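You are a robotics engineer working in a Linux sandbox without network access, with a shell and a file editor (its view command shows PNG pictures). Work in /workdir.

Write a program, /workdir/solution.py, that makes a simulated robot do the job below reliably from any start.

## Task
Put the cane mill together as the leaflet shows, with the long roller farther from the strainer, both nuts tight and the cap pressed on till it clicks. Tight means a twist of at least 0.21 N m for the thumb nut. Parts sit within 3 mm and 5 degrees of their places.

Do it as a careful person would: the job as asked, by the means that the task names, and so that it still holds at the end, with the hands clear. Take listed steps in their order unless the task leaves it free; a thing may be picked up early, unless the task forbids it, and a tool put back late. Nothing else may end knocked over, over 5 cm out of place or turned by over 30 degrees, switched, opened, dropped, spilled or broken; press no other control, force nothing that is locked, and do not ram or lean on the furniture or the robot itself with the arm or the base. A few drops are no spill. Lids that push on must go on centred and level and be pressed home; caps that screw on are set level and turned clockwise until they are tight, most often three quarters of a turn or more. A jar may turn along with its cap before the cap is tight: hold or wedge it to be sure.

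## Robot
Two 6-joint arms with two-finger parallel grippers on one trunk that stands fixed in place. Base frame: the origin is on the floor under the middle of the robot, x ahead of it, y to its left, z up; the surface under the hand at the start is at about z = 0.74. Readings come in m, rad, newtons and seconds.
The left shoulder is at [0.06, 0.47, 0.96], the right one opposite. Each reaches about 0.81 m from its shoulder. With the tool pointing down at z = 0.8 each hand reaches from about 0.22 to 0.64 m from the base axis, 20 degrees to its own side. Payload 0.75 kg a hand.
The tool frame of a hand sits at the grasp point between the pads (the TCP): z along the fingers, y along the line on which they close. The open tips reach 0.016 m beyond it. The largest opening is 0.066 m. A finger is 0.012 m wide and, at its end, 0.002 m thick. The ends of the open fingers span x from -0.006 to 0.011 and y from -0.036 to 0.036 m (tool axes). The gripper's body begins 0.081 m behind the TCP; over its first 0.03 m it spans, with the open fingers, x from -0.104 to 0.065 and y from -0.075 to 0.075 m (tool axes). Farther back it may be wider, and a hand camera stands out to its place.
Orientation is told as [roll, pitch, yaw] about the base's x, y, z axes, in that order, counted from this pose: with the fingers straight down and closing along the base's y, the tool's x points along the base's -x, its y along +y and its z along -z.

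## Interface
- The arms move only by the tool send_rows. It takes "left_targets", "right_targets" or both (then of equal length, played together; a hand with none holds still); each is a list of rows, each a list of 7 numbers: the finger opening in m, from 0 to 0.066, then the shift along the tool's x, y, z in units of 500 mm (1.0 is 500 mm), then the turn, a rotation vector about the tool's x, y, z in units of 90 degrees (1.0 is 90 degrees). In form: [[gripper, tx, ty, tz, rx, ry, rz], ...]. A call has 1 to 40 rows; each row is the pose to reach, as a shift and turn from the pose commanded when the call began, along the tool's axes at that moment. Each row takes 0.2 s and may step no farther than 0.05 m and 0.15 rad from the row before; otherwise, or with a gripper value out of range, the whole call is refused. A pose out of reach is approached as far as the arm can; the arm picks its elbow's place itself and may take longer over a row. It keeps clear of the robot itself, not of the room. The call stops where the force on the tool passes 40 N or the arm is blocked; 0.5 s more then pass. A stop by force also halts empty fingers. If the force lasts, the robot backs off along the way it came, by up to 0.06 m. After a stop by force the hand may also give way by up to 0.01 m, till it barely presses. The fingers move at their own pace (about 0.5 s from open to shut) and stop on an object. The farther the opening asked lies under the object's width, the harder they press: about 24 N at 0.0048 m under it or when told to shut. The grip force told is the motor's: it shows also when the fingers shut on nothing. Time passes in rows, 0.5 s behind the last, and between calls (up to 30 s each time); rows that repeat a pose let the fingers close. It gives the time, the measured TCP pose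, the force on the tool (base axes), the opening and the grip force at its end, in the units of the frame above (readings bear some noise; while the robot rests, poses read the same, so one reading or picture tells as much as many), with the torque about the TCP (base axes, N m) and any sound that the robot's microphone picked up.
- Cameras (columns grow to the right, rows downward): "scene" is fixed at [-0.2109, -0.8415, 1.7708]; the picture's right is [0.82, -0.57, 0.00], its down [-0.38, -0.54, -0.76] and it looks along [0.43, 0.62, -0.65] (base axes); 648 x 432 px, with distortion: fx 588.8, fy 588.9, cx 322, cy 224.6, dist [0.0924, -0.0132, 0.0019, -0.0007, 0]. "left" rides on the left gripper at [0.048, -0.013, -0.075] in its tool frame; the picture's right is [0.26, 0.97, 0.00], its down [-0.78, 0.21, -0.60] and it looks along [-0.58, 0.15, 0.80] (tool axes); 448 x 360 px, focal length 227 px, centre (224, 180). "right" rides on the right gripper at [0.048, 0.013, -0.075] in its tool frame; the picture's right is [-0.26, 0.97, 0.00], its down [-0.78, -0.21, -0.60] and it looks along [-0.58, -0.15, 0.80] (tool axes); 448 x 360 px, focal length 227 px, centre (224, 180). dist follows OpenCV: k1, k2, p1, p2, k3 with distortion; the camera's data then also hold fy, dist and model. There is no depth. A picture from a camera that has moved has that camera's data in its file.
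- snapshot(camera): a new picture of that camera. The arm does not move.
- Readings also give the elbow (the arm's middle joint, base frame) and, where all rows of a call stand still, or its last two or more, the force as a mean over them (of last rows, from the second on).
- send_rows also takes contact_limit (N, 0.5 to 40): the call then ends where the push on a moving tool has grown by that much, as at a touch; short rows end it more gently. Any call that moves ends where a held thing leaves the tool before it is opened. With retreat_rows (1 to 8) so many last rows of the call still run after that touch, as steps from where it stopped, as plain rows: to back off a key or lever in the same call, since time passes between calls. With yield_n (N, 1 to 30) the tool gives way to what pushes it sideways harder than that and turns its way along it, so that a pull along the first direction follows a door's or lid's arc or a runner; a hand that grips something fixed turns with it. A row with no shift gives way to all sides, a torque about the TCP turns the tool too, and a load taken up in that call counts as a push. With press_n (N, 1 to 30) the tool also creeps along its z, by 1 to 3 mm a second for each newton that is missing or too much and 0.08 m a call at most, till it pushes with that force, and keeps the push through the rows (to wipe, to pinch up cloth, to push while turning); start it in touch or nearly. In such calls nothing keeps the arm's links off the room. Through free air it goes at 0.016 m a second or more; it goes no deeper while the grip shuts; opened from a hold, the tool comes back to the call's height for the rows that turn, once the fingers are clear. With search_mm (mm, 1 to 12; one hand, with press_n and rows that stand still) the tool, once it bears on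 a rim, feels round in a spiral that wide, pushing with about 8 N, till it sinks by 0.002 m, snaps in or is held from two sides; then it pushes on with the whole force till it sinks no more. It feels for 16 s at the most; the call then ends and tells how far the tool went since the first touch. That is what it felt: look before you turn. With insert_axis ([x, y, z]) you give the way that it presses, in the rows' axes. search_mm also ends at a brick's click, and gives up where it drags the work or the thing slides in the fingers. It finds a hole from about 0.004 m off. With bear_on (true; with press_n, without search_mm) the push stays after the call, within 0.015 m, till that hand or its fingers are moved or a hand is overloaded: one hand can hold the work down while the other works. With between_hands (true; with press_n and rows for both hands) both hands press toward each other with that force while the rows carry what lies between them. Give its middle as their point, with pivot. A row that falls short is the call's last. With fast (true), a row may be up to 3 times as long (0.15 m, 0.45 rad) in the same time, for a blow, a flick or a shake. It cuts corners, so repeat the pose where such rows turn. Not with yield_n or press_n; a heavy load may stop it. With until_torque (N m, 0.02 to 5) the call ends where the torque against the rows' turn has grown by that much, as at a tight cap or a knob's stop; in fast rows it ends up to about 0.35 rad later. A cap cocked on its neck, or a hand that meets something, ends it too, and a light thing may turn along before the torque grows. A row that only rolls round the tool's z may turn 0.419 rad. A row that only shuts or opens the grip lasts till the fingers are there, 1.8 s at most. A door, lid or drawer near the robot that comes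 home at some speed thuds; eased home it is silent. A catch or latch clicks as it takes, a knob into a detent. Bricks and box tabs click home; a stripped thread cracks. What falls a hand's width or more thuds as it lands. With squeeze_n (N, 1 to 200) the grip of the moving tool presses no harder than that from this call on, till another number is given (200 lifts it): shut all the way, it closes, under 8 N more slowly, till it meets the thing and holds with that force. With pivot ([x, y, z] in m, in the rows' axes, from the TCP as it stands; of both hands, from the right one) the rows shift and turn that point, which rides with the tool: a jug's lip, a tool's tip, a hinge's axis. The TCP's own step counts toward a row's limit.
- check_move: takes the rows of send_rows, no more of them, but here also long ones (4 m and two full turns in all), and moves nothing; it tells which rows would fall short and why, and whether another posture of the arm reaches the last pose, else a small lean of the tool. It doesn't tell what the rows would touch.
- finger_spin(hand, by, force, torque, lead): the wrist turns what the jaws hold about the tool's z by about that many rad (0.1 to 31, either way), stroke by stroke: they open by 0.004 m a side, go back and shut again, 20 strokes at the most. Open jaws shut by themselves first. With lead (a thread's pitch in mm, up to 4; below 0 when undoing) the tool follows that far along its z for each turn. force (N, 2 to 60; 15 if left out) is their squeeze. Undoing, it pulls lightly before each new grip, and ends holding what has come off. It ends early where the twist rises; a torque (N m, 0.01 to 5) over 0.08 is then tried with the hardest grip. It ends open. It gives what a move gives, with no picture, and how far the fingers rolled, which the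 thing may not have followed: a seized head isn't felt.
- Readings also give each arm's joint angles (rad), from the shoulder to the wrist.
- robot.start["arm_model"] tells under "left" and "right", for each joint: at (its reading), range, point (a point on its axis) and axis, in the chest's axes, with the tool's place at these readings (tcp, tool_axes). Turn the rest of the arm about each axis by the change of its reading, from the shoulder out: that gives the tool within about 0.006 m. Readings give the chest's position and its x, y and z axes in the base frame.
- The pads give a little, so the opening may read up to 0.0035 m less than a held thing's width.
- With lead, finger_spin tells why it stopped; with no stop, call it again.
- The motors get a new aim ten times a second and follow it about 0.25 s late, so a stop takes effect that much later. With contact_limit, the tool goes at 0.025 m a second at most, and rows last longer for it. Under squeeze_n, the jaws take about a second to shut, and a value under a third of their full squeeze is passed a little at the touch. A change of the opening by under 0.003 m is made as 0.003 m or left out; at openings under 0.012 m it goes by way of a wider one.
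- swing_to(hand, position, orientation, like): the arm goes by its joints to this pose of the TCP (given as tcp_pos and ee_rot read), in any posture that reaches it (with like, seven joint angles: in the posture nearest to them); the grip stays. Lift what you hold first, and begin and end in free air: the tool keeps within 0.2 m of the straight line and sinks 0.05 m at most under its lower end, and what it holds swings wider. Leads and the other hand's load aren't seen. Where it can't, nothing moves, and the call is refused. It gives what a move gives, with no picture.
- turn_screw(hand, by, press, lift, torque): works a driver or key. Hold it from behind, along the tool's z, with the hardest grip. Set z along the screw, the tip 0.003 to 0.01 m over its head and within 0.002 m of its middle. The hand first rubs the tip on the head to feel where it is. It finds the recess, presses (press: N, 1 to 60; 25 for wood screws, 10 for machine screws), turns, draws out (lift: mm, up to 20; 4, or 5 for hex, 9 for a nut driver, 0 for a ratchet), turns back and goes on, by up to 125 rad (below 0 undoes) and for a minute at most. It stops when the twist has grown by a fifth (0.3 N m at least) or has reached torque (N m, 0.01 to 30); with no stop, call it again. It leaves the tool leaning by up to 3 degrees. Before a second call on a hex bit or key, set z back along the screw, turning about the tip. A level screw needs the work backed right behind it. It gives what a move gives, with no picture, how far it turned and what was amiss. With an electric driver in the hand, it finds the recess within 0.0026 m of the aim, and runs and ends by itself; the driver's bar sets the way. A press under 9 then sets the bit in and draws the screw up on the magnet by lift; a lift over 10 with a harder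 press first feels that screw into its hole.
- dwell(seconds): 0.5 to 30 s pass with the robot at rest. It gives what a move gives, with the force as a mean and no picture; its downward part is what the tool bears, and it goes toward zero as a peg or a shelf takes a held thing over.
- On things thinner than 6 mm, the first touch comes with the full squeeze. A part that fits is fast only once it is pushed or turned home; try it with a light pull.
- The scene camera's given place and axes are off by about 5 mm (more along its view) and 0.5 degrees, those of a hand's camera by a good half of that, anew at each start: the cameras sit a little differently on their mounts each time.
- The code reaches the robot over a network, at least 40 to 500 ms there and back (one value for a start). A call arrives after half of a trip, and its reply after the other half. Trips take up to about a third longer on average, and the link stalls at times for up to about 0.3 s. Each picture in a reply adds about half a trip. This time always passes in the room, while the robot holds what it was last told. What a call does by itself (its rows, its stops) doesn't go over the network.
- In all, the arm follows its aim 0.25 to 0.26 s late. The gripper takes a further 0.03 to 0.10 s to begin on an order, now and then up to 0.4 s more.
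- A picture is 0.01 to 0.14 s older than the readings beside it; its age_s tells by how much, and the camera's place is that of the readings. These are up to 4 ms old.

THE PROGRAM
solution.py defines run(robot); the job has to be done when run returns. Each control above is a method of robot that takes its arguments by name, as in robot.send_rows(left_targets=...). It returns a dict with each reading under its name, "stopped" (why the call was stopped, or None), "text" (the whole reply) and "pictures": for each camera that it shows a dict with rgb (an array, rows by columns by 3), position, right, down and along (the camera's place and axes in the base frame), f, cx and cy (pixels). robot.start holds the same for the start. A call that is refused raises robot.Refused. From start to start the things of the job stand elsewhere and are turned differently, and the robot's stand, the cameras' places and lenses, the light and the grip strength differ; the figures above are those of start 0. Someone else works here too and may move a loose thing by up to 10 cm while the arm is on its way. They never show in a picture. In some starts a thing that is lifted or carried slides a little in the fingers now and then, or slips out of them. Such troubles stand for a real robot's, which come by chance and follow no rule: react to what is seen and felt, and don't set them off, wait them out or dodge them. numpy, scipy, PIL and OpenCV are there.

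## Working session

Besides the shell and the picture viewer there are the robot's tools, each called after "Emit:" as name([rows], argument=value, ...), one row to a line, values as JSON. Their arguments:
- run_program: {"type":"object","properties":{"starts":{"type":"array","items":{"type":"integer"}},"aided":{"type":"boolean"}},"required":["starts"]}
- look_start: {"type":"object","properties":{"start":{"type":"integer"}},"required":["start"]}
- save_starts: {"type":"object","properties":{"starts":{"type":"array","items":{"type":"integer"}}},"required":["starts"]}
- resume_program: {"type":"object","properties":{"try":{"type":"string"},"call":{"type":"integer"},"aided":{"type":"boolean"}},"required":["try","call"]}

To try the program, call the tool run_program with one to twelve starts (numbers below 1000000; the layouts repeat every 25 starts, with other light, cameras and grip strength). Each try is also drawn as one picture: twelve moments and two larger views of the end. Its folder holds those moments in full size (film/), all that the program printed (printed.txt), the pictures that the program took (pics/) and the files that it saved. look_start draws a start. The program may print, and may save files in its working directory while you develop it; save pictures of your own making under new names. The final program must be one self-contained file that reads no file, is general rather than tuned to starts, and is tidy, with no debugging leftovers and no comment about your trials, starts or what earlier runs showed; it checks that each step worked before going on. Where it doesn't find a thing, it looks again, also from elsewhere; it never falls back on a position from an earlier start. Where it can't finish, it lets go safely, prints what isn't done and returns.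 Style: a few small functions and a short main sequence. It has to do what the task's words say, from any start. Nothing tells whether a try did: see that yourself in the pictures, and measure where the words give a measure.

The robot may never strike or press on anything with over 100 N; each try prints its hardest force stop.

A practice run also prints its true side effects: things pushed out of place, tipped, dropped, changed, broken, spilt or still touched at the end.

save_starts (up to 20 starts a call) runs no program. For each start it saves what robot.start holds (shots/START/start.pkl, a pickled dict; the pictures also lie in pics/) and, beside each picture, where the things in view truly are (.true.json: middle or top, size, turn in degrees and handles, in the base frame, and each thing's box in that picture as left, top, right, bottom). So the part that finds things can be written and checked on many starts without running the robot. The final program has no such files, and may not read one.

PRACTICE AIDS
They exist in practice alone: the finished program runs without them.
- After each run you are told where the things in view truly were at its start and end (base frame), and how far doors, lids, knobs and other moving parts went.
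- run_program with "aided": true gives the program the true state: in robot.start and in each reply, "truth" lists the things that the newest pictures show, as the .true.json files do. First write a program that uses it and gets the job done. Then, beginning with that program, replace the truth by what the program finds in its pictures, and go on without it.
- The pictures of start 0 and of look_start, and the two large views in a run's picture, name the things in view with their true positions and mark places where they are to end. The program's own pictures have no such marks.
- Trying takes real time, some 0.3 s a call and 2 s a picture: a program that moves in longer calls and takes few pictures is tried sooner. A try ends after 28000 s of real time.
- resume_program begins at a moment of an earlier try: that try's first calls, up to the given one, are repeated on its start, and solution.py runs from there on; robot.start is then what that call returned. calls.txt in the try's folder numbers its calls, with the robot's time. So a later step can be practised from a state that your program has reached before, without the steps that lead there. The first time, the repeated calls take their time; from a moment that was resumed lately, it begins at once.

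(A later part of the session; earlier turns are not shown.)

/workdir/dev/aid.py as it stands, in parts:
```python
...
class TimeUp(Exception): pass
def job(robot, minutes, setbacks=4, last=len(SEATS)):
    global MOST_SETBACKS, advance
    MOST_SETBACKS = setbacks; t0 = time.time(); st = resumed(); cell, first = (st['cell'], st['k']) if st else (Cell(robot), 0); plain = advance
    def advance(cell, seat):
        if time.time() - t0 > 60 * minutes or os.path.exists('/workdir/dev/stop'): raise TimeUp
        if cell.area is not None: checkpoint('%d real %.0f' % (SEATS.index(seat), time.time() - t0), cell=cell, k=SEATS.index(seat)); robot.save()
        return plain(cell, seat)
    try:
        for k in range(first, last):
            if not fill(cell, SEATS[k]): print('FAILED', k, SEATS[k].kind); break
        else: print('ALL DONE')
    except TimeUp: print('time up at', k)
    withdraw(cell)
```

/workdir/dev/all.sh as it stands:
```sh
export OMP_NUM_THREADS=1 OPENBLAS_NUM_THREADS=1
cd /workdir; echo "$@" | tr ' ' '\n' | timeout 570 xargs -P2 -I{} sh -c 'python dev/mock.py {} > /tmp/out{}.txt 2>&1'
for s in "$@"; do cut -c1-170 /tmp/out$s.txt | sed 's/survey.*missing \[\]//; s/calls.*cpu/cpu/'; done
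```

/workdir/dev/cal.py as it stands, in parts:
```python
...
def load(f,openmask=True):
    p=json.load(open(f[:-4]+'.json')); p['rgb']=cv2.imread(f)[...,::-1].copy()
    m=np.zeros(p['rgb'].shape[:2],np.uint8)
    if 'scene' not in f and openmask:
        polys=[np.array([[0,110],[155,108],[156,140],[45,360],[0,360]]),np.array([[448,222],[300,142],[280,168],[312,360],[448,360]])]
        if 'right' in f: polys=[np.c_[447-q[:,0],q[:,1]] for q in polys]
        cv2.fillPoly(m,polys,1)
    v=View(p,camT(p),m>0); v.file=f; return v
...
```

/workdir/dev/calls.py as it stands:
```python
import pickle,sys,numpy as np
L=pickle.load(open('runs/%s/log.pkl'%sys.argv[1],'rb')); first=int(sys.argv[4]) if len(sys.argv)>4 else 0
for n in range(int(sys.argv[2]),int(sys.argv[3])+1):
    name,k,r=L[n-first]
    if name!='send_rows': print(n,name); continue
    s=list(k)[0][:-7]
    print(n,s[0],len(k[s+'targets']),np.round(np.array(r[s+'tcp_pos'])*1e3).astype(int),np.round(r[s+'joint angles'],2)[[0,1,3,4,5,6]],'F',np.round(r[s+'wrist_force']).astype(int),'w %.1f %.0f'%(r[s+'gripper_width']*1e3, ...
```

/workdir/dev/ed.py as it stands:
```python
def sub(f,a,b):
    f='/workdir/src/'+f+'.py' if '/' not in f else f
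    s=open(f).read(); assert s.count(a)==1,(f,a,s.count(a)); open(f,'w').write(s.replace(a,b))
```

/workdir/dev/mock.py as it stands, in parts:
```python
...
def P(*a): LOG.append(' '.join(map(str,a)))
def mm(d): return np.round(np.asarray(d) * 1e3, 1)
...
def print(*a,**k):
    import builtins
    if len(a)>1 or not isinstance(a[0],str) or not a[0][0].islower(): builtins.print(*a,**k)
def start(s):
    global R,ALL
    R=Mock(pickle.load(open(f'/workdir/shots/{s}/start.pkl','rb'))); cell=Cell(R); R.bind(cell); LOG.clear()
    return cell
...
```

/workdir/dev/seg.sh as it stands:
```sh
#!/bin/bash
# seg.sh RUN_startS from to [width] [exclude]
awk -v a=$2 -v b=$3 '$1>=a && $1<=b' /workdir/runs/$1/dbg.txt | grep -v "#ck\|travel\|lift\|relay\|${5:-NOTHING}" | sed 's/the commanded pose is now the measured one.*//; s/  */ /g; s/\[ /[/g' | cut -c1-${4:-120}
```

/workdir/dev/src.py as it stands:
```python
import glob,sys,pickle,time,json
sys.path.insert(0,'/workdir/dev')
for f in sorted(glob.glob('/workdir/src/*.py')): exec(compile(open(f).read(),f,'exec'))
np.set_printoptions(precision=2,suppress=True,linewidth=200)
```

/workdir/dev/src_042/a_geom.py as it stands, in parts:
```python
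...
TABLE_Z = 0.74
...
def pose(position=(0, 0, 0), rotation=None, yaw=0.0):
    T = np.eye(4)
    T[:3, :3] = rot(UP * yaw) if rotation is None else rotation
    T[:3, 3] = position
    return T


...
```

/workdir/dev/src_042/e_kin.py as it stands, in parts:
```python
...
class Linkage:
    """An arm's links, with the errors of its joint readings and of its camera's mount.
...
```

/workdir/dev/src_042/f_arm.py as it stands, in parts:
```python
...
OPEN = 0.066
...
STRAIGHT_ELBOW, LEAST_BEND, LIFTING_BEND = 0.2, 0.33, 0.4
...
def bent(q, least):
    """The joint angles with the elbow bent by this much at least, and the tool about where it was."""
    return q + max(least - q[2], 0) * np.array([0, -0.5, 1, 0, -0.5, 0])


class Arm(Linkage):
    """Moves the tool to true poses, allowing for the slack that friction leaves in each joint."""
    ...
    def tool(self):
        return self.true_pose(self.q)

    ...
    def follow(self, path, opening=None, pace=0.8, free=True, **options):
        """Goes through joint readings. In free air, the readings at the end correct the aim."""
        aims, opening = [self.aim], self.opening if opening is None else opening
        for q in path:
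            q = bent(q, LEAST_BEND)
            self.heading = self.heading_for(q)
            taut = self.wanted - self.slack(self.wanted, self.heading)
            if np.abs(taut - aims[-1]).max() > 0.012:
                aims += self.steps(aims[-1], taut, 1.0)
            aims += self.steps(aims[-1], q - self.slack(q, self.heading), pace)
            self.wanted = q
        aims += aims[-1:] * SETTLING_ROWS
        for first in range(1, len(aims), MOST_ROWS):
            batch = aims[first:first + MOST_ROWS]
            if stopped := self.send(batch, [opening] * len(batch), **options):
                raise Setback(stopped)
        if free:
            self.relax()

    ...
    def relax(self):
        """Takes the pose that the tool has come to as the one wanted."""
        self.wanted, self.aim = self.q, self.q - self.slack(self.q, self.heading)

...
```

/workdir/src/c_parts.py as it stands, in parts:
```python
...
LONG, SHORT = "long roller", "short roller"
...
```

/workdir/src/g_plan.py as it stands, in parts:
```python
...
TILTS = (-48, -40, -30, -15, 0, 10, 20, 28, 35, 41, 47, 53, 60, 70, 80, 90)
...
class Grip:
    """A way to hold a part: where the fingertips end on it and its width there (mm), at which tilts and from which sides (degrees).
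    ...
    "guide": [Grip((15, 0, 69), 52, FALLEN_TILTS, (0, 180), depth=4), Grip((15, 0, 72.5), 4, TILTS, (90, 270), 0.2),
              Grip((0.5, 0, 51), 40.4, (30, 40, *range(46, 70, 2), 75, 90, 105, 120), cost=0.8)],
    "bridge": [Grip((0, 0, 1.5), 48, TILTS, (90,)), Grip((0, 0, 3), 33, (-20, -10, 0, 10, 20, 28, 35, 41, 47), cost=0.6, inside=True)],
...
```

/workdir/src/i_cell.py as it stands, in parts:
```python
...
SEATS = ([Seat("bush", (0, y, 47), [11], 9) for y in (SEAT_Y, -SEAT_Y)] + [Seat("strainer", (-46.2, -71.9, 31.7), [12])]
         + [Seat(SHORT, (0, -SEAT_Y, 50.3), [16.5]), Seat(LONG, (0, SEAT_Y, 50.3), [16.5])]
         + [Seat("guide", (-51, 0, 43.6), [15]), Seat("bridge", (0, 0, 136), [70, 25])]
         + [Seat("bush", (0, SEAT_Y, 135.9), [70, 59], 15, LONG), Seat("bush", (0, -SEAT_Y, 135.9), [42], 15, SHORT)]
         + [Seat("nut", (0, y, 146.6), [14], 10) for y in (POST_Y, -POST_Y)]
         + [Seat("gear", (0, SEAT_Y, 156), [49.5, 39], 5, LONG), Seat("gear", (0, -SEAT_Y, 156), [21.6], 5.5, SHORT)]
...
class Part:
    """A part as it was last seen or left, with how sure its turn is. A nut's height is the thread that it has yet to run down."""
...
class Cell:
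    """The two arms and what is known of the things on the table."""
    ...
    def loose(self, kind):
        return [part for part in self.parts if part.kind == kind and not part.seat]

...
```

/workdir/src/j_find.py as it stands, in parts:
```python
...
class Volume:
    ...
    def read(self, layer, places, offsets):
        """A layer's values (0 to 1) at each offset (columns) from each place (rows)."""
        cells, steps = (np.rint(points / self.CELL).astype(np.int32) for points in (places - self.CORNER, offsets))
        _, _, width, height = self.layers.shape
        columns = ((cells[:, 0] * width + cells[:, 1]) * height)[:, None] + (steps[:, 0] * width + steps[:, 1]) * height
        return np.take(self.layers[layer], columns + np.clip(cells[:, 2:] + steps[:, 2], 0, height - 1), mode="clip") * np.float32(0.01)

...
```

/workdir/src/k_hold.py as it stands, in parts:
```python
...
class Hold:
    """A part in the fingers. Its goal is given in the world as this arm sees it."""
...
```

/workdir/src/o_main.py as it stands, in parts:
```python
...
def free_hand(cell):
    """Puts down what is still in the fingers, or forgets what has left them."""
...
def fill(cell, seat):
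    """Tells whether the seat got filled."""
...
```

```bash
cd /workdir; python - <<'E'
import sys,re; sys.path.insert(0,'dev')
from ed import sub
sub('src/g_plan.py', "              Grip((0.5, 0, 51), 40.4,", "              Grip((7, 0, 48), 20.1, TILTS, (90, 270), 0.3, depth=-16), Grip((0.5, 0, 51), 40.4,")
E
export OMP_NUM_THREADS=1 OPENBLAS_NUM_THREADS=1; (timeout 300 python dev/t15.py 1 5 guide > /tmp/a1.txt 2>&1 &  timeout 300 python dev/t15.py 2 5 cap short > /tmp/a2.txt 2>&1; wait); cat /tmp/a1.txt /tmp/a2.txt | cut -c1-200; grep -l "left the tool" runs/04[12]*/dbg.txt runs/039*/dbg.txt | while read f; do echo $f; grep -B12 "SETBACK.*left the tool" $f | grep "=====\|SETBACK\|goal merit\|lift mom" | cut -c1-90 | tail -3; done; sed -n 1,22p dev/rec.py | cut -c1-200
```

```text
guide [ 1.  -0.  -0.1] l0l6l8 r0r6r8 X(0:-132,-82) l6r8 l6l8 134s
guide [-0.   1.  -0.1] l6l8 X(18:139,-124) l6l8 l6l8 l6l8 76s
guide [-1. -0. -0.] X(12:110,99) r3r4 r6r8 l5l7 X(18:86,-94) 80s
cap [-0.9  0.4  0. ] r9 r6r9 r9 r9 l6 17s
cap [-0.  0. -1.] X(12:137,14) r5r9 r5r9 r5r9 r5r9 48s
short roller [-0.7  0.7 -0. ] l3l9 l9 l7 X(2:128,-39) l9 92s
short roller [-0. -0. -1.] l8l9 l8l9 l8l9 l1l9 l7l9 120s
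runs/041_start10/dbg.txt
917 SETBACK stopped in row 6 (left hand): the held thing left the tool; the commanded pose
runs/041_start15/dbg.txt
741 ===== gear right seat score 1.62 w 26.0 from [ 584.7 -437.8  740.3] tilts [10, 10] t 2
748  lift moment 7.8
749 SETBACK stopped in row 6 (right hand): the held thing left the tool; the commanded pos
runs/041_start16/dbg.txt
409  lift moment 4.3
411  goal merit 1.34
412 SETBACK stopped in row 5 (left hand): the held thing left the tool; the commanded pose
runs/041_start22/dbg.txt
1173 ===== gear left seat score 1.66 w 26.0 from [521.1  24.5 892.5] tilts [42, 41] t 3239
1181  lift moment 8.8
1182 SETBACK stopped in row 6 (left hand): the held thing left the tool; the commanded pos
runs/041_start3/dbg.txt
257 ===== bush right seat score 1.46 w 31.5 from [ 366.8 -328.9  739.8] tilts [28, 28] t 7
266  lift moment 5.9
267 SETBACK stopped in row 6 (right hand): the held thing left the tool; the commanded pos
runs/042_start100/dbg.txt
745 ===== crank right seat score 1.21 w 16.6 from [ 439.4 -389.7  740. ] tilts [20, 20] t 
753  lift moment 7.2
754 SETBACK stopped in row 6 (right hand): the held thing left the tool; the commanded pos
runs/042_start118/dbg.txt
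473  lift moment 9.3
475  goal merit 1.45
476 SETBACK stopped in row 17 (right hand): the held thing left the tool; the commanded po
runs/042_start119/dbg.txt
105 SETBACK stopped in row 5 (right hand): the held thing left the tool; the commanded pos
122 ===== DRAG right [-26.6 -24.3   0. ] score 1.12 41
131 SETBACK stopped in row 6 (right hand): the held thing left the tool; the commanded pos
runs/042_start121/dbg.txt
269 SETBACK the long roller cannot be set in as it is held
269  goal merit 1.49
270 SETBACK stopped in row 5 (left hand): the held thing left the tool; the commanded pose
runs/042_start122/dbg.txt
187 ===== short roller left seat score 1.12 w 15.6 from [627.1 170.  739.7] tilts [41, 41]
196  lift moment 12.2
197 SETBACK stopped in row 6 (left hand): the held thing left the tool; the commanded pose
runs/039_start11/dbg.txt
271 ===== bush right seat score 1.48 w 31.5 from [513.4 -73.7 790.5] tilts [15, 15] t 737.
280  lift moment 8.7
281 SETBACK stopped in row 5 (right hand): the held thing left the tool; the commanded pos
import pickle, time, traceback, os
np.set_printoptions(precision=1, suppress=True, linewidth=200)
class Recorder:
    def __init__(s, robot):
        s.robot, s.start, s.Refused = robot, robot.start, robot.Refused; s.first = 0
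        s.log = [('start', {}, s.slim(robot.start))]; s.truth = robot.start.get('truth', []); s.last = robot.start; s.views = []
    @property
    def n(s): return s.first + len(s.log) - 1
    def slim(s, r):
        d = {a: b for a, b in r.items() if a != 'pictures'}
        d['pictures'] = {c: {a: b for a, b in p.items() if a != 'rgb'} for c, p in r['pictures'].items()}
        return d
    def __getattr__(s, n):
        def call(**k):
            r = getattr(s.robot, n)(**k)
            s.log.append((n, k, s.slim(r))); s.truth = r.get('truth', s.truth)
            if 'left_tcp_pos' in r: s.last = r
            return r
        return call
    def save(s):
        open('first.txt', 'w').write(str(s.first))
        pickle.dump(s.log, open('log.pkl', 'wb')); pickle.dump(s.views, open('views.pkl', 'wb'))
```

```bash
cd /workdir; grep "STOPPED the arm fell" runs/04[12]*/dbg.txt | cut -c1-230; dev/seg.sh 042_start111 355 392 130 | grep -v "TRUTH\|see" | head -14; python dev/calls.py 042_start111 363 367 | cut -c1-130; python - <<'E'
exec(open('/workdir/dev/src.py').read())
import pickle
print(Linkage(pickle.load(open('/workdir/shots/0/start.pkl','rb')),'right').limits.round(2).tolist())
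E
```

```text
runs/041_start16/dbg.txt:430 STOPPED the arm fell short ["left hand out of reach, approached as far as the arm can: row 5 (row 5: the arm would meet the robot's body; short by 0.023 m and 0.0 rad)"]
runs/041_start16/dbg.txt:465 STOPPED the arm fell short ["left hand out of reach, approached as far as the arm can: row 8 (row 8: the arm would meet the robot's body; short by 0.008 m and 0.0 rad)"]
runs/041_start16/dbg.txt:483 STOPPED the arm fell short ["left hand out of reach, approached as far as the arm can: row 7 (row 7: the arm would meet the robot's body; short by 0.01 m and 0.0 rad)"]
runs/041_start16/dbg.txt:516 STOPPED the arm fell short ["left hand out of reach, approached as far as the arm can: row 7 (row 7: the arm would meet the robot's body; short by 0.01 m and 0.0 rad)"]
runs/041_start16/dbg.txt:593 STOPPED the arm fell short ["left hand out of reach, approached as far as the arm can: row 7 (row 7: the arm would meet the robot's body; short by 0.01 m and 0.0 rad)"]
runs/041_start16/dbg.txt:611 STOPPED the arm fell short ["left hand out of reach, approached as far as the arm can: row 7 (row 7: the arm would meet the robot's body; short by 0.01 m and 0.0 rad)"]
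runs/041_start16/dbg.txt:627 STOPPED the arm fell short ["left hand out of reach, approached as far as the arm can: row 8 (row 8: the arm would meet the robot's body; short by 0.021 m and 0.0 rad)"]
runs/041_start16/dbg.txt:644 STOPPED the arm fell short ["left hand out of reach, approached as far as the arm can: row 7 (row 7: the arm would meet the robot's body; short by 0.011 m and 0.0 rad)"]
runs/041_start16/dbg.txt:677 STOPPED the arm fell short ["left hand out of reach, approached as far as the arm can: row 7 (row 7: the arm would meet the robot's body; short by 0.01 m and 0.0 rad)"]
runs/041_start16/dbg.txt:754 STOPPED the arm fell short ["left hand out of reach, approached as far as the arm can: row 7 (row 7: the arm would meet the robot's body; short by 0.01 m and 0.0 rad)"]
runs/041_start16/dbg.txt:771 STOPPED the arm fell short ["left hand out of reach, approached as far as the arm can: row 7 (row 7: the arm would meet the robot's body; short by 0.011 m and 0.0 rad)"]
runs/041_start16/dbg.txt:787 STOPPED the arm fell short ["left hand out of reach, approached as far as the arm can: row 8 (row 8: the arm would meet the robot's body; short by 0.022 m and 0.0 rad)"]
runs/041_start16/dbg.txt:804 STOPPED the arm fell short ["left hand out of reach, approached as far as the arm can: row 7 (row 7: the arm would meet the robot's body; short by 0.011 m and 0.0 rad)"]
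runs/041_start16/dbg.txt:926 STOPPED the arm fell short ["left hand out of reach, approached as far as the arm can: row 7 (row 7: the arm would meet the robot's body; short by 0.011 m and 0.0 rad)"]
runs/041_start16/dbg.txt:944 STOPPED the arm fell short ["left hand out of reach, approached as far as the arm can: row 7 (row 7: the arm would meet the robot's body; short by 0.011 m and 0.0 rad)"]
runs/041_start22/dbg.txt:707 STOPPED the arm fell short ['left hand out of reach, approached as far as the arm can: row 7 (row 7: joint 6 at its end (1 is at the shoulder); short by 0.009 m and 0.035 rad)']
runs/041_start3/dbg.txt:378 STOPPED the arm fell short ['left hand out of reach, approached as far as the arm can: row 19 (row 19: the arm is stretched; short by 0.008 m and 0.0 rad)']
runs/041_start3/dbg.txt:449 STOPPED the arm fell short ['left hand out of reach, approached as far as the arm can: row 11 (row 11: the arm is stretched; short by 0.008 m and 0.0 rad)']
runs/041_start3/dbg.txt:454 STOPPED the arm fell short ['left hand out of reach, approached as far as the arm can: row 21 (row 21: the arm is stretched; short by 0.009 m and 0.0 rad)']
runs/041_start8/dbg.txt:147 STOPPED the arm fell short ["left hand out of reach, approached as far as the arm can: row 3 (row 3: the arm would meet the robot's body; short by 0.007 m and 0.0 rad)"]
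runs/041_start8/dbg.txt:167 STOPPED the arm fell short ["left hand out of reach, approached as far as the arm can: row 3 (row 3: the arm would meet the robot's body; short by 0.004 m and 0.0 rad)"]
runs/041_start8/dbg.txt:546 STOPPED the arm fell short ['right hand out of reach, approached as far as the arm can: row 3 (row 3: joint 2 at its end (1 is at the shoulder); short by 0.004 m and 0.035 rad)']
runs/042_start111/dbg.txt:366 STOPPED the arm fell short ['right hand out of reach, approached as far as the arm can: row 12 (row 12: joint 5 at its end (1 is at the shoulder); short by 0.007 m and 0.0 rad)']
runs/042_start111/dbg.txt:367 STOPPED the arm fell short ['right hand out of reach, approached as far as the arm can: row 3 (row 3: joint 5 at its end (1 is at the shoulder); short by 0.019 m and 0.0 rad)']
355 placed [-0.3 0.1 -0.2 -5.7 -5.3 -33.5] f 0.61 0.65
355 ===== guide right seat score 0.85 w 52.0 from [336.2 -121.5 739.8] tilts [42, 41] t 940.0
362 grasp err [0.4 1.2 1.4 -0.6 -11.5 25.8]
365 hand [0.5 -0.6 -1.1 4. -21.3 -2.9] f 0.65 w 51.5
365 goal merit 0.52
366 STOPPED the arm fell short ['right hand out of reach, approached as far as the arm can: row 12 (row 12: joint 5 at its end (1 
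366 SETBACK the arm fell short
366 goal merit 1.49
367 STOPPED the arm fell short ['right hand out of reach, approached as far as the arm can: row 3 (row 3: joint 5 at its end (1 is
367 SETBACK the arm fell short
367 goal merit 1.49
372 hand [0.8 -0.2 0.2 -3.5 29.8 -11.8] f 0.59 w 51.5
374 put down [381. -88.7 740. ] [0.2 -0.5 -0.4 -5. -3.5 0.3]
392 recheck mill [0.1 -0.1 -0.4 0.2 -1.1 3.4] f 0.61 1663
363 r 4 [ 330 -119  823] [ 0.77  0.92  1.06  0.33  1.78 -2.73] F [6 2 8] w 51.5 26 
364 r 6 [ 330 -119  862] [ 0.77  0.87  1.03  0.34  1.87 -2.7 ] F [-1  0 -5] w 51.5 26 
365 snapshot
366 r 40 [ 293 -154 1050] [ 0.77  0.51  1.03  0.41  2.19 -2.56] F [7 6 0] w 51.5 26 
367 r 40 [ 289 -157 1060] [ 0.77  0.48  1.04  0.41  2.19 -2.55] F [ 6  6 -1] w 51.5 25 
[[-3.05, 3.05], [-1.82, 1.22], [0.03, 3.11], [-3.05, 3.05], [-1.83, 2.2], [-3.05, 3.05]]
```

```bash
cd /workdir; python - <<'E'
import sys,re; sys.path.insert(0,'dev')
from ed import sub
sub('src/f_arm.py', "            q = bent(q, LEAST_BEND)\n", "            q = np.clip(bent(q, LEAST_BEND), *(self.limits + np.outer([1, -2, 1, 1, 1, 1], [0.015, -0.015])).T)\n")
E
cat > dev/x22.py <<'E'
def inject(rate):
    rng = np.random.default_rng(int(time.time() * 1e3) % 2 ** 31); S = dict(left=None, seats=set(), cell=None)
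    send, lift, travel = Arm.send, Hold.lift, Cell.travel
    def lift2(self):
        turn = sum(bool(p.seat) for p in self.cell.parts); S['left'] = None
        if turn not in S['seats'] and rng.random() < rate(self.part.kind):
            S['seats'].add(turn); S['left'] = int(rng.integers(2, 6) if rng.random() < .45 else rng.integers(6, 30))
        lift(self)
    def send2(self, aims, openings, **o):
        if S['left'] is not None and self.opening == 0:
            k = S['left']
            if k < len(aims):
                S['left'] = None; aims = (list(aims) + [aims[-1]] * 3)[:min(k + 3, 40)]
                send(self, aims, ([0] * k + [min(self.width + 0.014, OPEN)] * 3)[:len(aims)], **o); self.relax()
                P('INJECT drop at', mm(self.tool[:3, 3])); return 'injected drop'
            S['left'] -= len(aims)
        return send(self, aims, openings, **o)
    def travel2(self, arm, T, terrain, load=None, **k):
        travel(self, arm, T, terrain, load, **k)
        if load is not None: S['left'] = None
    Arm.send, Hold.lift, Cell.travel = send2, lift2, travel2
def experiment(r):
    inject(lambda kind: {'guide': .5, 'crank': .4, 'bridge': .3, 'cap': .4, 'strainer': .35, LONG: .12, SHORT: .12}.get(kind, .18)); job(r, 95, 5, skip=True)
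E
python - <<'E'
import sys,re; sys.path.insert(0,'/workdir/dev')
from ed import sub
sub('/workdir/dev/aid.py', "def job(robot, minutes, setbacks=4, last=len(SEATS)):", "def job(robot, minutes, setbacks=4, last=len(SEATS), skip=False):")
sub('/workdir/dev/aid.py', """            if not fill(cell, SEATS[k]): print('FAILED', k, SEATS[k].kind); break
""", """            if not fill(cell, SEATS[k]):
                print('FAILED', k, SEATS[k].kind); P('FAILED', k, SEATS[k].kind)
                if not (skip and SEATS[k].kind in ('strainer', 'guide', 'nut')): break
                free_hand(cell); lost = cell.loose(SEATS[k].kind)
                if not lost: cell.parts.append(Part(SEATS[k].kind, pose([.9, .6, TABLE_Z])))
""")
E
cat dev/aid.py | tail -8 | cut -c1-150; sh dev/all.sh 20 9 21 24; python build.py rec world aid x22; rm -f dev/stop; cp -r src dev/src_043
```

```text
            if not fill(cell, SEATS[k]):
                print('FAILED', k, SEATS[k].kind); P('FAILED', k, SEATS[k].kind)
                if not (skip and SEATS[k].kind in ('strainer', 'guide', 'nut')): break
                free_hand(cell); lost = cell.loose(SEATS[k].kind)
                if not lost: cell.parts.append(Part(SEATS[k].kind, pose([.9, .6, TABLE_Z])))
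        else: print('ALL DONE')
    except TimeUp: print('time up at', k)
    withdraw(cell)
## 20  sim 1915 cpu 53 MB 258
   ===== guide left RELAY score 0.00 w 40.4 from [664.  76. 740.] tilts [54, 54] t 235
   ===== guide left RELAY score 0.71 w 52.0 from [631.7 451.3 740. ] tilts [0, 0] t 612
## 9  sim 1800 cpu 48 MB 258
   ===== bridge left RELAY score 0.75 w 33.0 from [453. 323. 740.] tilts [0, 0] t 615
## 21  sim 2011 cpu 82 MB 259
   ===== guide left RELAY score 0.57 w 52.0 from [366.2 143.5 738. ] tilts [10, 10] t 574
   ===== bridge left RELAY score 0.67 w 48.0 from [567.7 404.5 736.5] tilts [0, 0] t 686
   ===== nut left RELAY score 0.90 w 30.0 from [388.8 352.5 736. ] tilts [10, 10] t 1421
## 24  sim 1923 cpu 90 MB 260
   ===== long roller left RELAY score 0.23 w 47.5 from [540.8 178.1 755.8] tilts [11, 80] t 511
   ===== bridge left RELAY score 0.17 w 33.0 from [680.3 122.8 740.6] tilts [47, 47] t 662
```

Emit:
run_program(starts=[101,102,104,105,106,109,113,114,116,118,119,120], aided=true)

```text
start 101: the program ran to its end; ended at 2521 s after 910 calls; force stops 0; side effects: none; picture: runs/043_start101/film.png
truly, at the start (base frame, m): bronze bush middle [0.405, -0.154, 0.75], turned -21.0 degrees; bronze bush middle [0.348, 0.16, 0.75], turned -15.0 degrees; bronze bush middle [0.349, -0.108, 0.75], turned -161.0 degrees; bronze bush middle [0.349, -0.165, 0.75], turned -8.0 degrees; juice strainer middle [0.337, -0.023, 0.76], turned -158.0 degrees; feed guide middle [0.355, 0.055, 0.78], turned 176.0 degrees; long roller middle [0.412, 0.306, 0.818], turned -33.0 degrees; mill gear middle [0.662, -0.142, 0.751], turned 153.0 degrees; short roller middle [0.634, 0.138, 0.804], turned -169.0 degrees; mill gear middle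 [0.659, -0.27, 0.751], turned 125.0 degrees; mill bridge middle [0.421, 0.437, 0.745], turned 162.0 degrees; mill crank middle [0.331, -0.307, 0.769], turned -68.0 degrees; thumb nut middle [0.408, 0.224, 0.748], turned 14.0 degrees; thumb nut middle [0.581, -0.351, 0.748], turned -102.0 degrees; shaft cap middle [0.525, -0.296, 0.748], turned 61.0 degrees; cane mill base middle [0.502, 0.0, 0.82], turned -90.0 degrees
truly, at the end (base frame, m): bronze bush middle [0.52, -0.028, 0.885], turned 46.0 degrees; bronze bush middle [0.52, 0.027, 0.886], turned -124.0 degrees; juice strainer middle [0.475, -0.072, 0.792], turned 160.0 degrees; feed guide middle [0.471, 0.0, 0.824], turned -90.0 degrees; long roller middle [0.52, 0.027, 0.868], turned 74.0 degrees; mill gear middle [0.52, -0.028, 0.907], turned 155.0 degrees; short roller middle [0.52, -0.028, 0.854], turned -115.0 degrees; mill gear middle [0.52, 0.027, 0.907], turned 163.0 degrees; mill bridge middle [0.519, 0.0, 0.881], turned 90.0 degrees; mill crank middle [0.503, -0.023, 0.947], turned -108.0 degrees; thumb nut middle [0.52, 0.092, 0.895], turned 109.0 degrees; thumb nut middle [0.52, -0.092, 0.895], turned -171.0 degrees; shaft cap middle [0.52, 0.027, 0.944], turned -28.0 degrees
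strainer: injected drop
strainer: the strainer is not where it was
gear: injected drop
crank: injected drop
ALL DONE
calls 910 real s 3761 cpu 102

start 102: the program ran to its end; ended at 4287 s after 1488 calls; force stops 0; side effects: none; picture: runs/043_start102/film.png
truly, at the start (base frame, m): bronze bush middle [0.348, -0.088, 0.75], turned -27.0 degrees; bronze bush middle [0.443, 0.436, 0.75], turned -141.0 degrees; bronze bush middle [0.342, -0.367, 0.75], turned -78.0 degrees; bronze bush middle [0.289, -0.174, 0.75], turned 141.0 degrees; juice strainer middle [0.464, -0.304, 0.76], turned 133.0 degrees; feed guide middle [0.379, 0.049, 0.78], turned -107.0 degrees; long roller middle [0.48, 0.278, 0.818], turned -22.0 degrees; mill gear middle [0.665, -0.224, 0.751], turned -86.0 degrees; short roller middle [0.637, -0.048, 0.804], turned 104.0 degrees; mill gear middle [0.582, -0.244, 0.751], turned -179.0 degrees; mill bridge middle [0.434, 0.277, 0.745], turned 94.0 degrees; mill crank middle [0.533, -0.46, 0.769], turned -22.0 degrees; thumb nut middle [0.354, 0.155, 0.748], turned 42.0 degrees; thumb nut middle [0.35, -0.248, 0.748], turned 105.0 degrees; shaft cap middle [0.532, -0.175, 0.748], turned 171.0 degrees; cane mill base middle [0.502, 0.0, 0.82], turned -90.0 degrees
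truly, at the end (base frame, m): juice strainer middle [0.473, -0.073, 0.792], turned -126.0 degrees; feed guide middle [0.47, 0.0, 0.824], turned -90.0 degrees; long roller middle [0.52, 0.027, 0.868], turned -138.0 degrees; mill gear middle [0.52, -0.027, 0.907], turned -59.0 degrees; short roller middle [0.52, -0.027, 0.854], turned 117.0 degrees; mill gear middle [0.52, 0.027, 0.907], turned 134.0 degrees; mill bridge middle [0.519, 0.0, 0.881], turned 90.0 degrees; mill crank middle [0.48, -0.009, 0.945], turned -138.0 degrees; thumb nut middle [0.52, 0.092, 0.895], turned -93.0 degrees; thumb nut middle [0.52, -0.092, 0.895], turned -5.0 degrees; shaft cap middle [0.52, 0.027, 0.945], turned 129.0 degrees
short roller: the short roller is not in the fingers
short roller: stopped in row 6 (right hand): the held thing left the tool; the commanded pose is now the measured one
short roller: stopped in row 6 (right hand): the held thing left the tool; the commanded pose is now the measured one
bush: injected drop
gear: injected drop
crank: injected drop
crank: the crank is not in its seat
crank: the crank is nowhere to be seen
crank: the crank is not where it was
cap: injected drop
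cap: the cap is upside down
cap: the cap does not go in
time up at 14
calls 1488 real s 6193 cpu 433

start 104: the program ran to its end; ended at 2463 s after 928 calls; force stops 0; side effects: none; picture: runs/043_start104/film.png
truly, at the start (base frame, m): bronze bush middle [0.317, 0.341, 0.75], turned 76.0 degrees; bronze bush middle [0.253, 0.279, 0.75], turned -90.0 degrees; bronze bush middle [0.562, -0.16, 0.75], turned -128.0 degrees; bronze bush middle [0.42, -0.213, 0.75], turned -6.0 degrees; juice strainer middle [0.307, -0.262, 0.76], turned 177.0 degrees; feed guide middle [0.304, 0.128, 0.78], turned -166.0 degrees; long roller middle [0.324, 0.274, 0.818], turned 180.0 degrees; mill gear middle [0.628, -0.01, 0.751], turned 165.0 degrees; short roller middle [0.362, 0.43, 0.804], turned -6.0 degrees; mill gear middle [0.523, -0.439, 0.751], turned -78.0 degrees; mill bridge middle [0.394, 0.258, 0.745], turned -93.0 degrees; mill crank middle [0.499, -0.284, 0.769], turned 84.0 degrees; thumb nut middle [0.655, -0.246, 0.748], turned 3.0 degrees; shaft cap middle [0.4, -0.264, 0.748], turned 20.0 degrees; cane mill base middle [0.452, 0.0, 0.82], turned -90.0 degrees; roller holder middle [0.53, 0.275, 0.752], turned -90.0 degrees
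truly, at the end (base frame, m): bronze bush middle [0.47, -0.027, 0.885], turned -21.0 degrees; feed guide middle [0.42, 0.0, 0.824], turned -90.0 degrees; long roller middle [0.47, 0.027, 0.868], turned -97.0 degrees; mill gear middle [0.469, -0.027, 0.907], turned 171.0 degrees; short roller middle [0.47, -0.027, 0.854], turned 80.0 degrees; mill gear middle [0.469, 0.027, 0.907], turned 83.0 degrees; mill bridge middle [0.47, 0.0, 0.881], turned -90.0 degrees; mill crank middle [0.462, -0.025, 0.947], turned -98.0 degrees; thumb nut middle [0.47, -0.092, 0.895], turned 116.0 degrees; thumb nut middle [0.47, 0.092, 0.895], turned 15.0 degrees; shaft cap middle [0.47, 0.027, 0.944], turned 179.0 degrees; roller holder middle [0.53, 0.275, 0.752], turned -90.0 degrees
strainer: injected drop
bush: injected drop
nut: injected drop
nut: injected drop
nut: the nut is not where it was
crank: injected drop
ALL DONE
calls 928 real s 3337 cpu 144

start 105: the program ran to its end; ended at 1229 s after 385 calls; force stops 0; side effects: none; picture: runs/043_start105/film.png
truly, at the start (base frame, m): bronze bush middle [0.34, 0.107, 0.75], turned 4.0 degrees; bronze bush middle [0.216, 0.072, 0.75], turned -9.0 degrees; bronze bush middle [0.538, -0.034, 0.75], turned -114.0 degrees; bronze bush middle [0.316, -0.298, 0.75], turned -29.0 degrees; juice strainer middle [0.287, -0.382, 0.76], turned -39.0 degrees; feed guide middle [0.266, -0.033, 0.78], turned 71.0 degrees; long roller middle [0.287, 0.209, 0.818], turned 89.0 degrees; mill gear middle [0.503, -0.477, 0.751], turned -84.0 degrees; short roller middle [0.493, 0.216, 0.764], turned -108.0 degrees; mill gear middle [0.557, -0.213, 0.751], turned -97.0 degrees; mill bridge middle [0.403, 0.202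, 0.745], turned -92.0 degrees; mill crank middle [0.498, -0.367, 0.769], turned 21.0 degrees; thumb nut middle [0.332, 0.334, 0.748], turned -75.0 degrees; thumb nut middle [0.305, -0.453, 0.748], turned 142.0 degrees; shaft cap middle [0.236, -0.206, 0.748], turned 159.0 degrees; cane mill base middle [0.402, -0.1, 0.82], turned -90.0 degrees
truly, at the end (base frame, m): bronze bush middle [0.34, 0.107, 0.75], turned 4.0 degrees; bronze bush middle [0.42, -0.073, 0.797], turned -81.0 degrees; bronze bush middle [0.538, -0.034, 0.75], turned -114.0 degrees; bronze bush middle [0.419, -0.127, 0.797], turned 1.0 degrees; juice strainer middle [0.375, -0.172, 0.792], turned 7.0 degrees; feed guide middle [0.266, -0.033, 0.78], turned 71.0 degrees; long roller middle [0.287, 0.209, 0.818], turned 89.0 degrees; mill gear middle [0.503, -0.477, 0.751], turned -84.0 degrees; short roller middle [0.47, 0.046, 0.764], turned -82.0 degrees; mill gear middle [0.557, -0.213, 0.751], turned -97.0 degrees; mill bridge middle [0.401, 0.202, 0.745], turned -93.0 degrees; mill crank middle [0.498, -0.367, 0.769], turned 21.0 degrees; thumb nut middle [0.332, 0.334, 0.748], turned -75.0 degrees; thumb nut middle [0.305, -0.453, 0.748], turned 142.0 degrees; shaft cap middle [0.236, -0.206, 0.748], turned 159.0 degrees
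short roller: the short roller is not where it was
short roller: no short roller is within reach
short roller: no short roller is within reach
short roller: no short roller is within reach
short roller: no short roller is within reach
short roller: no short roller is within reach
FAILED 3 short roller
calls 385 real s 1203 cpu 146

start 106: the program ran to its end; ended at 2406 s after 939 calls; force stops 0; side effects: none; picture: runs/043_start106/film.png
truly, at the start (base frame, m): bronze bush middle [0.288, 0.362, 0.75], turned -58.0 degrees; bronze bush middle [0.305, 0.135, 0.75], turned -12.0 degrees; bronze bush middle [0.315, -0.167, 0.75], turned -12.0 degrees; bronze bush middle [0.363, -0.34, 0.75], turned -178.0 degrees; juice strainer middle [0.375, -0.161, 0.76], turned 98.0 degrees; feed guide middle [0.286, 0.017, 0.78], turned -120.0 degrees; long roller middle [0.307, 0.265, 0.818], turned 86.0 degrees; mill gear middle [0.491, -0.328, 0.751], turned -159.0 degrees; short roller middle [0.379, 0.266, 0.804], turned -88.0 degrees; mill gear middle [0.53, -0.193, 0.751], turned 51.0 degrees; mill bridge middle [0.447, 0.247, 0.745], turned -93.0 degrees; mill crank middle [0.617, -0.01, 0.769], turned -106.0 degrees; thumb nut middle [0.646, 0.227, 0.748], turned -1.0 degrees; thumb nut middle [0.386, -0.277, 0.748], turned -133.0 degrees; shaft cap middle [0.263, -0.149, 0.748], turned 111.0 degrees; cane mill base middle [0.452, 0.0, 0.82], turned -90.0 degrees
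truly, at the end (base frame, m): juice strainer middle [0.423, -0.072, 0.792], turned 160.0 degrees; feed guide middle [0.421, -0.001, 0.824], turned -90.0 degrees; long roller middle [0.47, 0.027, 0.868], turned 162.0 degrees; mill gear middle [0.47, 0.027, 0.907], turned -19.0 degrees; short roller middle [0.47, -0.027, 0.854], turned 34.0 degrees; mill gear middle [0.47, -0.028, 0.907], turned 34.0 degrees; mill bridge middle [0.47, 0.0, 0.881], turned 90.0 degrees; mill crank middle [0.451, -0.023, 0.947], turned -109.0 degrees; thumb nut middle [0.47, 0.092, 0.895], turned -34.0 degrees; thumb nut middle [0.47, -0.092, 0.895], turned -70.0 degrees; shaft cap middle [0.47, 0.027, 0.944], turned 124.0 degrees; roller holder middle [0.53, 0.275, 0.752], turned -90.0 degrees
bush: injected drop
bush: the bush is not where it was
bush: the bush is not in the fingers
bush: the bush is not in the fingers
crank: injected drop
ALL DONE
calls 939 real s 3247 cpu 167

start 109: the program ran to its end; ended at 3454 s after 1191 calls; force stops 0; side effects: cm guide on the floor; picture: runs/043_start109/film.png
truly, at the start (base frame, m): bronze bush middle [0.251, 0.287, 0.75], turned -157.0 degrees; bronze bush middle [0.363, 0.253, 0.75], turned 88.0 degrees; bronze bush middle [0.283, -0.088, 0.75], turned -92.0 degrees; bronze bush middle [0.299, 0.016, 0.75], turned 135.0 degrees; juice strainer middle [0.311, -0.319, 0.76], turned -23.0 degrees; feed guide middle [0.313, 0.148, 0.78], turned -61.0 degrees; long roller middle [0.628, 0.144, 0.818], turned 67.0 degrees; mill gear middle [0.555, -0.161, 0.751], turned -50.0 degrees; short roller middle [0.312, 0.479, 0.804], turned -101.0 degrees; mill gear middle [0.601, -0.285, 0.751], turned -81.0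 degrees; mill bridge middle [0.453, 0.323, 0.745], turned -91.0 degrees; mill crank middle [0.361, -0.162, 0.769], turned 155.0 degrees; thumb nut middle [0.385, 0.365, 0.748], turned -106.0 degrees; thumb nut middle [0.512, -0.306, 0.748], turned -163.0 degrees; shaft cap middle [0.403, -0.261, 0.748], turned 91.0 degrees; cane mill base middle [0.452, 0.05, 0.82], turned -90.0 degrees
truly, at the end (base frame, m): bronze bush middle [0.469, 0.024, 0.885], turned 126.0 degrees; bronze bush middle [0.469, 0.077, 0.886], turned 14.0 degrees; juice strainer middle [0.425, -0.022, 0.792], turned -133.0 degrees; long roller middle [0.469, 0.077, 0.868], turned -39.0 degrees; mill gear middle [0.469, 0.023, 0.907], turned -35.0 degrees; short roller middle [0.47, 0.023, 0.854], turned -38.0 degrees; mill gear middle [0.469, 0.078, 0.907], turned -132.0 degrees; mill bridge middle [0.469, 0.05, 0.881], turned -90.0 degrees; mill crank middle [0.503, 0.119, 0.945], turned 51.0 degrees; thumb nut middle [0.47, 0.142, 0.895], turned 177.0 degrees; thumb nut middle [0.47, -0.042, 0.895], turned 115.0 degrees; shaft cap middle [0.469, 0.077, 0.944], turned -9.0 degrees; roller holder middle [0.53, 0.325, 0.752], turned -90.0 degrees
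strainer: injected drop
guide: injected drop
guide: the guide is nowhere to be seen
guide: the guide is nowhere to be seen
guide: no guide is within reach
guide: no guide is within reach
guide: no guide is within reach
FAILED 5 guide
bridge: the bridge is not where it was
bridge: stopped in row 6 (left hand): the held thing left the tool; the commanded pose is now the measured one
crank: injected drop
ALL DONE
calls 1191 real s 4068 cpu 274

start 113: the program ran to its end; ended at 1568 s after 578 calls; force stops 0; side effects: none; picture: runs/043_start113/film.png
truly, at the start (base frame, m): bronze bush middle [0.237, 0.193, 0.75], turned 46.0 degrees; bronze bush middle [0.589, 0.075, 0.75], turned 92.0 degrees; bronze bush middle [0.41, 0.105, 0.75], turned -16.0 degrees; bronze bush middle [0.469, -0.537, 0.75], turned 16.0 degrees; juice strainer middle [0.355, -0.396, 0.76], turned 123.0 degrees; feed guide middle [0.611, -0.006, 0.78], turned -150.0 degrees; long roller middle [0.318, 0.289, 0.818], turned 62.0 degrees; mill gear middle [0.567, -0.247, 0.751], turned -64.0 degrees; short roller middle [0.454, 0.29, 0.804], turned 71.0 degrees; mill gear middle [0.376, -0.256, 0.751], turned -17.0 degrees; mill bridge middle [0.419, 0.254, 0.745], turned -82.0 degrees; mill crank middle [0.49, -0.419, 0.769], turned 27.0 degrees; thumb nut middle [0.316, 0.377, 0.748], turned -7.0 degrees; thumb nut middle [0.29, -0.413, 0.748], turned 115.0 degrees; shaft cap middle [0.325, -0.012, 0.748], turned -6.0 degrees; cane mill base middle [0.452, -0.05, 0.82], turned -90.0 degrees
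truly, at the end (base frame, m): bronze bush middle [0.41, 0.105, 0.75], turned -16.0 degrees; juice strainer middle [0.424, -0.121, 0.792], turned -166.0 degrees; feed guide middle [0.611, -0.006, 0.78], turned -150.0 degrees; long roller middle [0.471, -0.001, 0.872], turned -169.0 degrees; mill gear middle [0.567, -0.247, 0.751], turned -64.0 degrees; mill gear middle [0.376, -0.256, 0.751], turned -17.0 degrees; mill bridge middle [0.419, 0.254, 0.745], turned -82.0 degrees; mill crank middle [0.49, -0.419, 0.769], turned 27.0 degrees; thumb nut middle [0.29, -0.413, 0.748], turned 115.0 degrees; shaft cap middle [0.325, -0.012, 0.748], turned -6.0 degrees
bush: the bush is not where it was
long roller: the long roller is not in the fingers
long roller: the long roller is nowhere to be seen
long roller: the long roller is nowhere to be seen
long roller: the long roller is nowhere to be seen
long roller: the long roller is nowhere to be seen
long roller: the long roller is nowhere to be seen
FAILED 4 long roller
calls 578 real s 1534 cpu 205

start 114: the program ran to its end; ended at 2651 s after 966 calls; force stops 0; side effects: none; picture: runs/043_start114/film.png
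truly, at the start (base frame, m): bronze bush middle [0.324, 0.243, 0.75], turned -165.0 degrees; bronze bush middle [0.346, 0.421, 0.75], turned -160.0 degrees; bronze bush middle [0.342, -0.189, 0.75], turned -154.0 degrees; bronze bush middle [0.379, -0.43, 0.75], turned -45.0 degrees; juice strainer middle [0.328, -0.1, 0.76], turned -62.0 degrees; feed guide middle [0.368, -0.015, 0.78], turned 54.0 degrees; long roller middle [0.336, 0.334, 0.818], turned 67.0 degrees; mill gear middle [0.379, -0.278, 0.751], turned -87.0 degrees; short roller middle [0.482, 0.248, 0.804], turned 25.0 degrees; mill gear middle [0.505, -0.376, 0.751], turned 118.0 degrees; mill bridge middle [0.384, 0.165, 0.745], turned 5.0 degrees; mill crank middle [0.509, -0.229, 0.769], turned -7.0 degrees; thumb nut middle [0.462, 0.468, 0.748], turned 8.0 degrees; thumb nut middle [0.503, -0.166, 0.748], turned 108.0 degrees; shaft cap middle [0.335, -0.364, 0.748], turned -69.0 degrees; cane mill base middle [0.502, 0.0, 0.82], turned -90.0 degrees
truly, at the end (base frame, m): juice strainer middle [0.474, -0.073, 0.792], turned -14.0 degrees; feed guide middle [0.471, 0.0, 0.824], turned -90.0 degrees; long roller middle [0.52, 0.028, 0.868], turned 131.0 degrees; mill gear middle [0.52, -0.027, 0.907], turned -176.0 degrees; short roller middle [0.52, -0.027, 0.854], turned 94.0 degrees; mill gear middle [0.52, 0.028, 0.907], turned 40.0 degrees; mill bridge middle [0.52, 0.0, 0.881], turned -90.0 degrees; mill crank middle [0.484, 0.068, 0.945], turned 131.0 degrees; thumb nut middle [0.52, -0.092, 0.895], turned 105.0 degrees; shaft cap middle [0.52, 0.028, 0.944], turned 83.0 degrees
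bridge: injected drop
nut: injected drop
crank: the crank does not go in
crank: injected drop
ALL DONE
calls 966 real s 3905 cpu 105

start 116: the program ran to its end; ended at 4288 s after 1328 calls; force stops 0; side effects: none; picture: runs/043_start116/film.png
truly, at the start (base frame, m): bronze bush middle [0.273, 0.077, 0.75], turned -9.0 degrees; bronze bush middle [0.283, 0.363, 0.75], turned -113.0 degrees; bronze bush middle [0.248, 0.022, 0.75], turned -74.0 degrees; bronze bush middle [0.566, 0.15, 0.75], turned -172.0 degrees; juice strainer middle [0.562, 0.287, 0.76], turned -109.0 degrees; feed guide middle [0.21, 0.211, 0.78], turned -91.0 degrees; long roller middle [0.654, 0.345, 0.818], turned -62.0 degrees; mill gear middle [0.558, -0.017, 0.751], turned 57.0 degrees; short roller middle [0.647, 0.505, 0.804], turned -40.0 degrees; mill gear middle [0.308, -0.226, 0.751], turned -19.0 degrees; mill bridge middle [0.372, 0.464, 0.745], turned -103.0 degrees; mill crank middle [0.413, -0.035, 0.769], turned 148.0 degrees; thumb nut middle [0.226, 0.378, 0.748], turned -107.0 degrees; thumb nut middle [0.534, -0.19, 0.748], turned 135.0 degrees; shaft cap middle [0.245, -0.091, 0.748], turned 75.0 degrees; cane mill base middle [0.402, 0.2, 0.82], turned -90.0 degrees
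truly, at the end (base frame, m): feed guide middle [0.378, 0.187, 0.838], turned -102.0 degrees; long roller middle [0.42, 0.227, 0.868], turned 175.0 degrees; mill gear middle [0.42, 0.227, 0.907], turned -5.0 degrees; mill gear middle [0.42, 0.174, 0.907], turned 108.0 degrees; mill bridge middle [0.42, 0.2, 0.881], turned 90.0 degrees; mill crank middle [0.23, 0.234, 0.753], turned 5.0 degrees; thumb nut middle [0.42, 0.292, 0.895], turned -57.0 degrees; shaft cap middle [0.245, -0.091, 0.748], turned 75.0 degrees; roller holder middle [0.48, 0.475, 0.752], turned -90.0 degrees; cane mill base middle [0.402, 0.2, 0.82], turned -90.0 degrees
strainer: injected drop
long roller: injected drop
guide: injected drop
guide: the guide is nowhere to be seen
guide: no guide is within reach
guide: no guide is within reach
guide: no guide is within reach
guide: no guide is within reach
FAILED 5 guide
nut: the arm fell short
gear: injected drop
crank: injected drop
crank: no crank is within reach
crank: no crank is within reach
crank: no crank is within reach
crank: no crank is within reach
crank: no crank is within reach
FAILED 13 crank
calls 1328 real s 4988 cpu 644

start 118: the program ran to its end; ended at 4267 s after 1507 calls; force stops 0; side effects: cm crank was dropped, not set down; cm bush0 was dropped, not set down; cm gear idle was dropped, not set down; picture: runs/043_start118/film.png
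truly, at the start (base frame, m): bronze bush middle [0.335, 0.042, 0.75], turned -138.0 degrees; bronze bush middle [0.29, 0.152, 0.75], turned 3.0 degrees; bronze bush middle [0.333, -0.249, 0.75], turned -143.0 degrees; bronze bush middle [0.266, -0.143, 0.75], turned 54.0 degrees; juice strainer middle [0.614, -0.025, 0.76], turned -110.0 degrees; feed guide middle [0.586, -0.179, 0.78], turned 55.0 degrees; long roller middle [0.535, 0.393, 0.764], turned 6.0 degrees; mill gear middle [0.547, -0.334, 0.751], turned 91.0 degrees; short roller middle [0.593, 0.035, 0.764], turned -172.0 degrees; mill gear middle [0.422, -0.314, 0.751], turned -162.0 degrees; mill bridge middle [0.398, 0.277, 0.745], turned -78.0 degrees; mill crank middle [0.35, -0.473, 0.769], turned 122.0 degrees; thumb nut middle [0.271, -0.021, 0.748], turned 49.0 degrees; thumb nut middle [0.329, -0.124, 0.748], turned -108.0 degrees; cane mill base middle [0.452, -0.1, 0.82], turned -90.0 degrees; roller holder middle [0.579, 0.205, 0.752], turned -83.0 degrees
truly, at the end (base frame, m): bronze bush middle [0.47, -0.128, 0.885], turned 2.0 degrees; bronze bush middle [0.469, -0.074, 0.886], turned -29.0 degrees; juice strainer middle [0.423, -0.172, 0.792], turned -113.0 degrees; feed guide middle [0.421, -0.101, 0.824], turned -90.0 degrees; long roller middle [0.469, -0.074, 0.868], turned 112.0 degrees; mill gear middle [0.47, -0.074, 0.907], turned 113.0 degrees; short roller middle [0.469, -0.128, 0.854], turned 171.0 degrees; mill bridge middle [0.469, -0.101, 0.881], turned -90.0 degrees; mill crank middle [0.569, -0.073, 0.753], turned 83.0 degrees; thumb nut middle [0.47, -0.008, 0.895], turned -115.0 degrees; thumb nut middle [0.47, -0.192, 0.895], turned -138.0 degrees; shaft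 cap middle [0.46, -0.518, 0.748], turned 55.0 degrees
bush: injected drop
bush: injected drop
short roller: the short roller is not where it was
long roller: the long roller cannot be set in as it is held
guide: injected drop
bridge: injected drop
gear: injected drop
gear: stopped in row 5 (right hand): the held thing left the tool; the commanded pose is now the measured one
crank: injected drop
crank: the arm fell short
crank: the arm fell short
crank: a pose is out of reach
crank: no crank is within reach
crank: no crank is within reach
FAILED 13 crank
calls 1507 real s 5441 cpu 375

start 119: the program ran to its end; ended at 3944 s after 1341 calls; force stops 0; side effects: none; picture: runs/043_start119/film.png
truly, at the start (base frame, m): bronze bush middle [0.359, 0.262, 0.75], turned 82.0 degrees; bronze bush middle [0.396, 0.337, 0.75], turned 129.0 degrees; bronze bush middle [0.533, -0.463, 0.75], turned -27.0 degrees; bronze bush middle [0.36, -0.289, 0.75], turned 138.0 degrees; juice strainer middle [0.394, -0.033, 0.76], turned -154.0 degrees; feed guide middle [0.417, 0.2, 0.78], turned 95.0 degrees; long roller middle [0.493, 0.247, 0.818], turned -138.0 degrees; mill gear middle [0.682, -0.334, 0.751], turned 50.0 degrees; short roller middle [0.682, 0.091, 0.804], turned -53.0 degrees; mill gear middle [0.449, -0.297, 0.751], turned -138.0 degrees; mill bridge middle [0.53, 0.25, 0.745], turned -93.0 degrees; mill crank middle [0.582, -0.184, 0.769], turned -24.0 degrees; thumb nut middle [0.51, 0.4, 0.748], turned -107.0 degrees; thumb nut middle [0.481, -0.196, 0.748], turned 4.0 degrees; shaft cap middle [0.393, -0.158, 0.748], turned 172.0 degrees; cane mill base middle [0.552, 0.0, 0.82], turned -90.0 degrees
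truly, at the end (base frame, m): 
bush: injected drop
guide: injected drop
bridge: injected drop
bridge: the bridge does not go down
gear: injected drop
cap: the cap is not where it was
cap: injected drop
cap: the cap is upside down
time up at 14
calls 1341 real s 5863 cpu 233

start 120: the program ran to its end; ended at 2769 s after 1009 calls; force stops 1, the hardest at 55 N; side effects: none; picture: runs/043_start120/film.png
truly, at the start (base frame, m): bronze bush middle [0.345, 0.463, 0.75], turned 133.0 degrees; bronze bush middle [0.316, 0.066, 0.75], turned -137.0 degrees; bronze bush middle [0.351, -0.108, 0.75], turned 140.0 degrees; bronze bush middle [0.455, -0.171, 0.75], turned 66.0 degrees; juice strainer middle [0.348, -0.223, 0.76], turned -47.0 degrees; feed guide middle [0.666, 0.076, 0.78], turned -90.0 degrees; long roller middle [0.545, 0.483, 0.818], turned -145.0 degrees; mill gear middle [0.56, -0.361, 0.751], turned 30.0 degrees; short roller middle [0.342, 0.148, 0.804], turned -172.0 degrees; mill gear middle [0.426, -0.323, 0.751], turned -95.0 degrees; mill bridge middle [0.485, 0.304, 0.745], turned -99.0 degrees; mill crank middle [0.566, -0.243, 0.769], turned 1.0 degrees; thumb nut middle [0.4, 0.286, 0.748], turned 147.0 degrees; thumb nut middle [0.648, -0.129, 0.748], turned 46.0 degrees; shaft cap middle [0.393, 0.013, 0.748], turned 82.0 degrees; cane mill base middle [0.502, 0.05, 0.82], turned -90.0 degrees
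truly, at the end (base frame, m): juice strainer middle [0.474, -0.021, 0.792], turned 58.0 degrees; feed guide middle [0.47, 0.05, 0.824], turned -90.0 degrees; long roller middle [0.519, 0.077, 0.868], turned 105.0 degrees; mill gear middle [0.52, 0.023, 0.907], turned 31.0 degrees; short roller middle [0.52, 0.023, 0.854], turned -59.0 degrees; mill gear middle [0.519, 0.077, 0.907], turned -165.0 degrees; mill bridge middle [0.52, 0.049, 0.881], turned -90.0 degrees; mill crank middle [0.533, 0.026, 0.947], turned -75.0 degrees; thumb nut middle [0.52, 0.142, 0.895], turned -119.0 degrees; thumb nut middle [0.52, -0.042, 0.895], turned 78.0 degrees; shaft cap middle [0.519, 0.077, 0.944], turned 80.0 degrees; roller holder middle [0.58, 0.325, 0.752], turned -90.0 degrees
strainer: injected drop
bush: injected drop
bush: stopped in row 1 (left hand): the force on the tool passed its limit at 55 N (the readings are from after the stop); the commanded pose is now the measured one
ALL DONE
calls 1009 real s 4169 cpu 141
```

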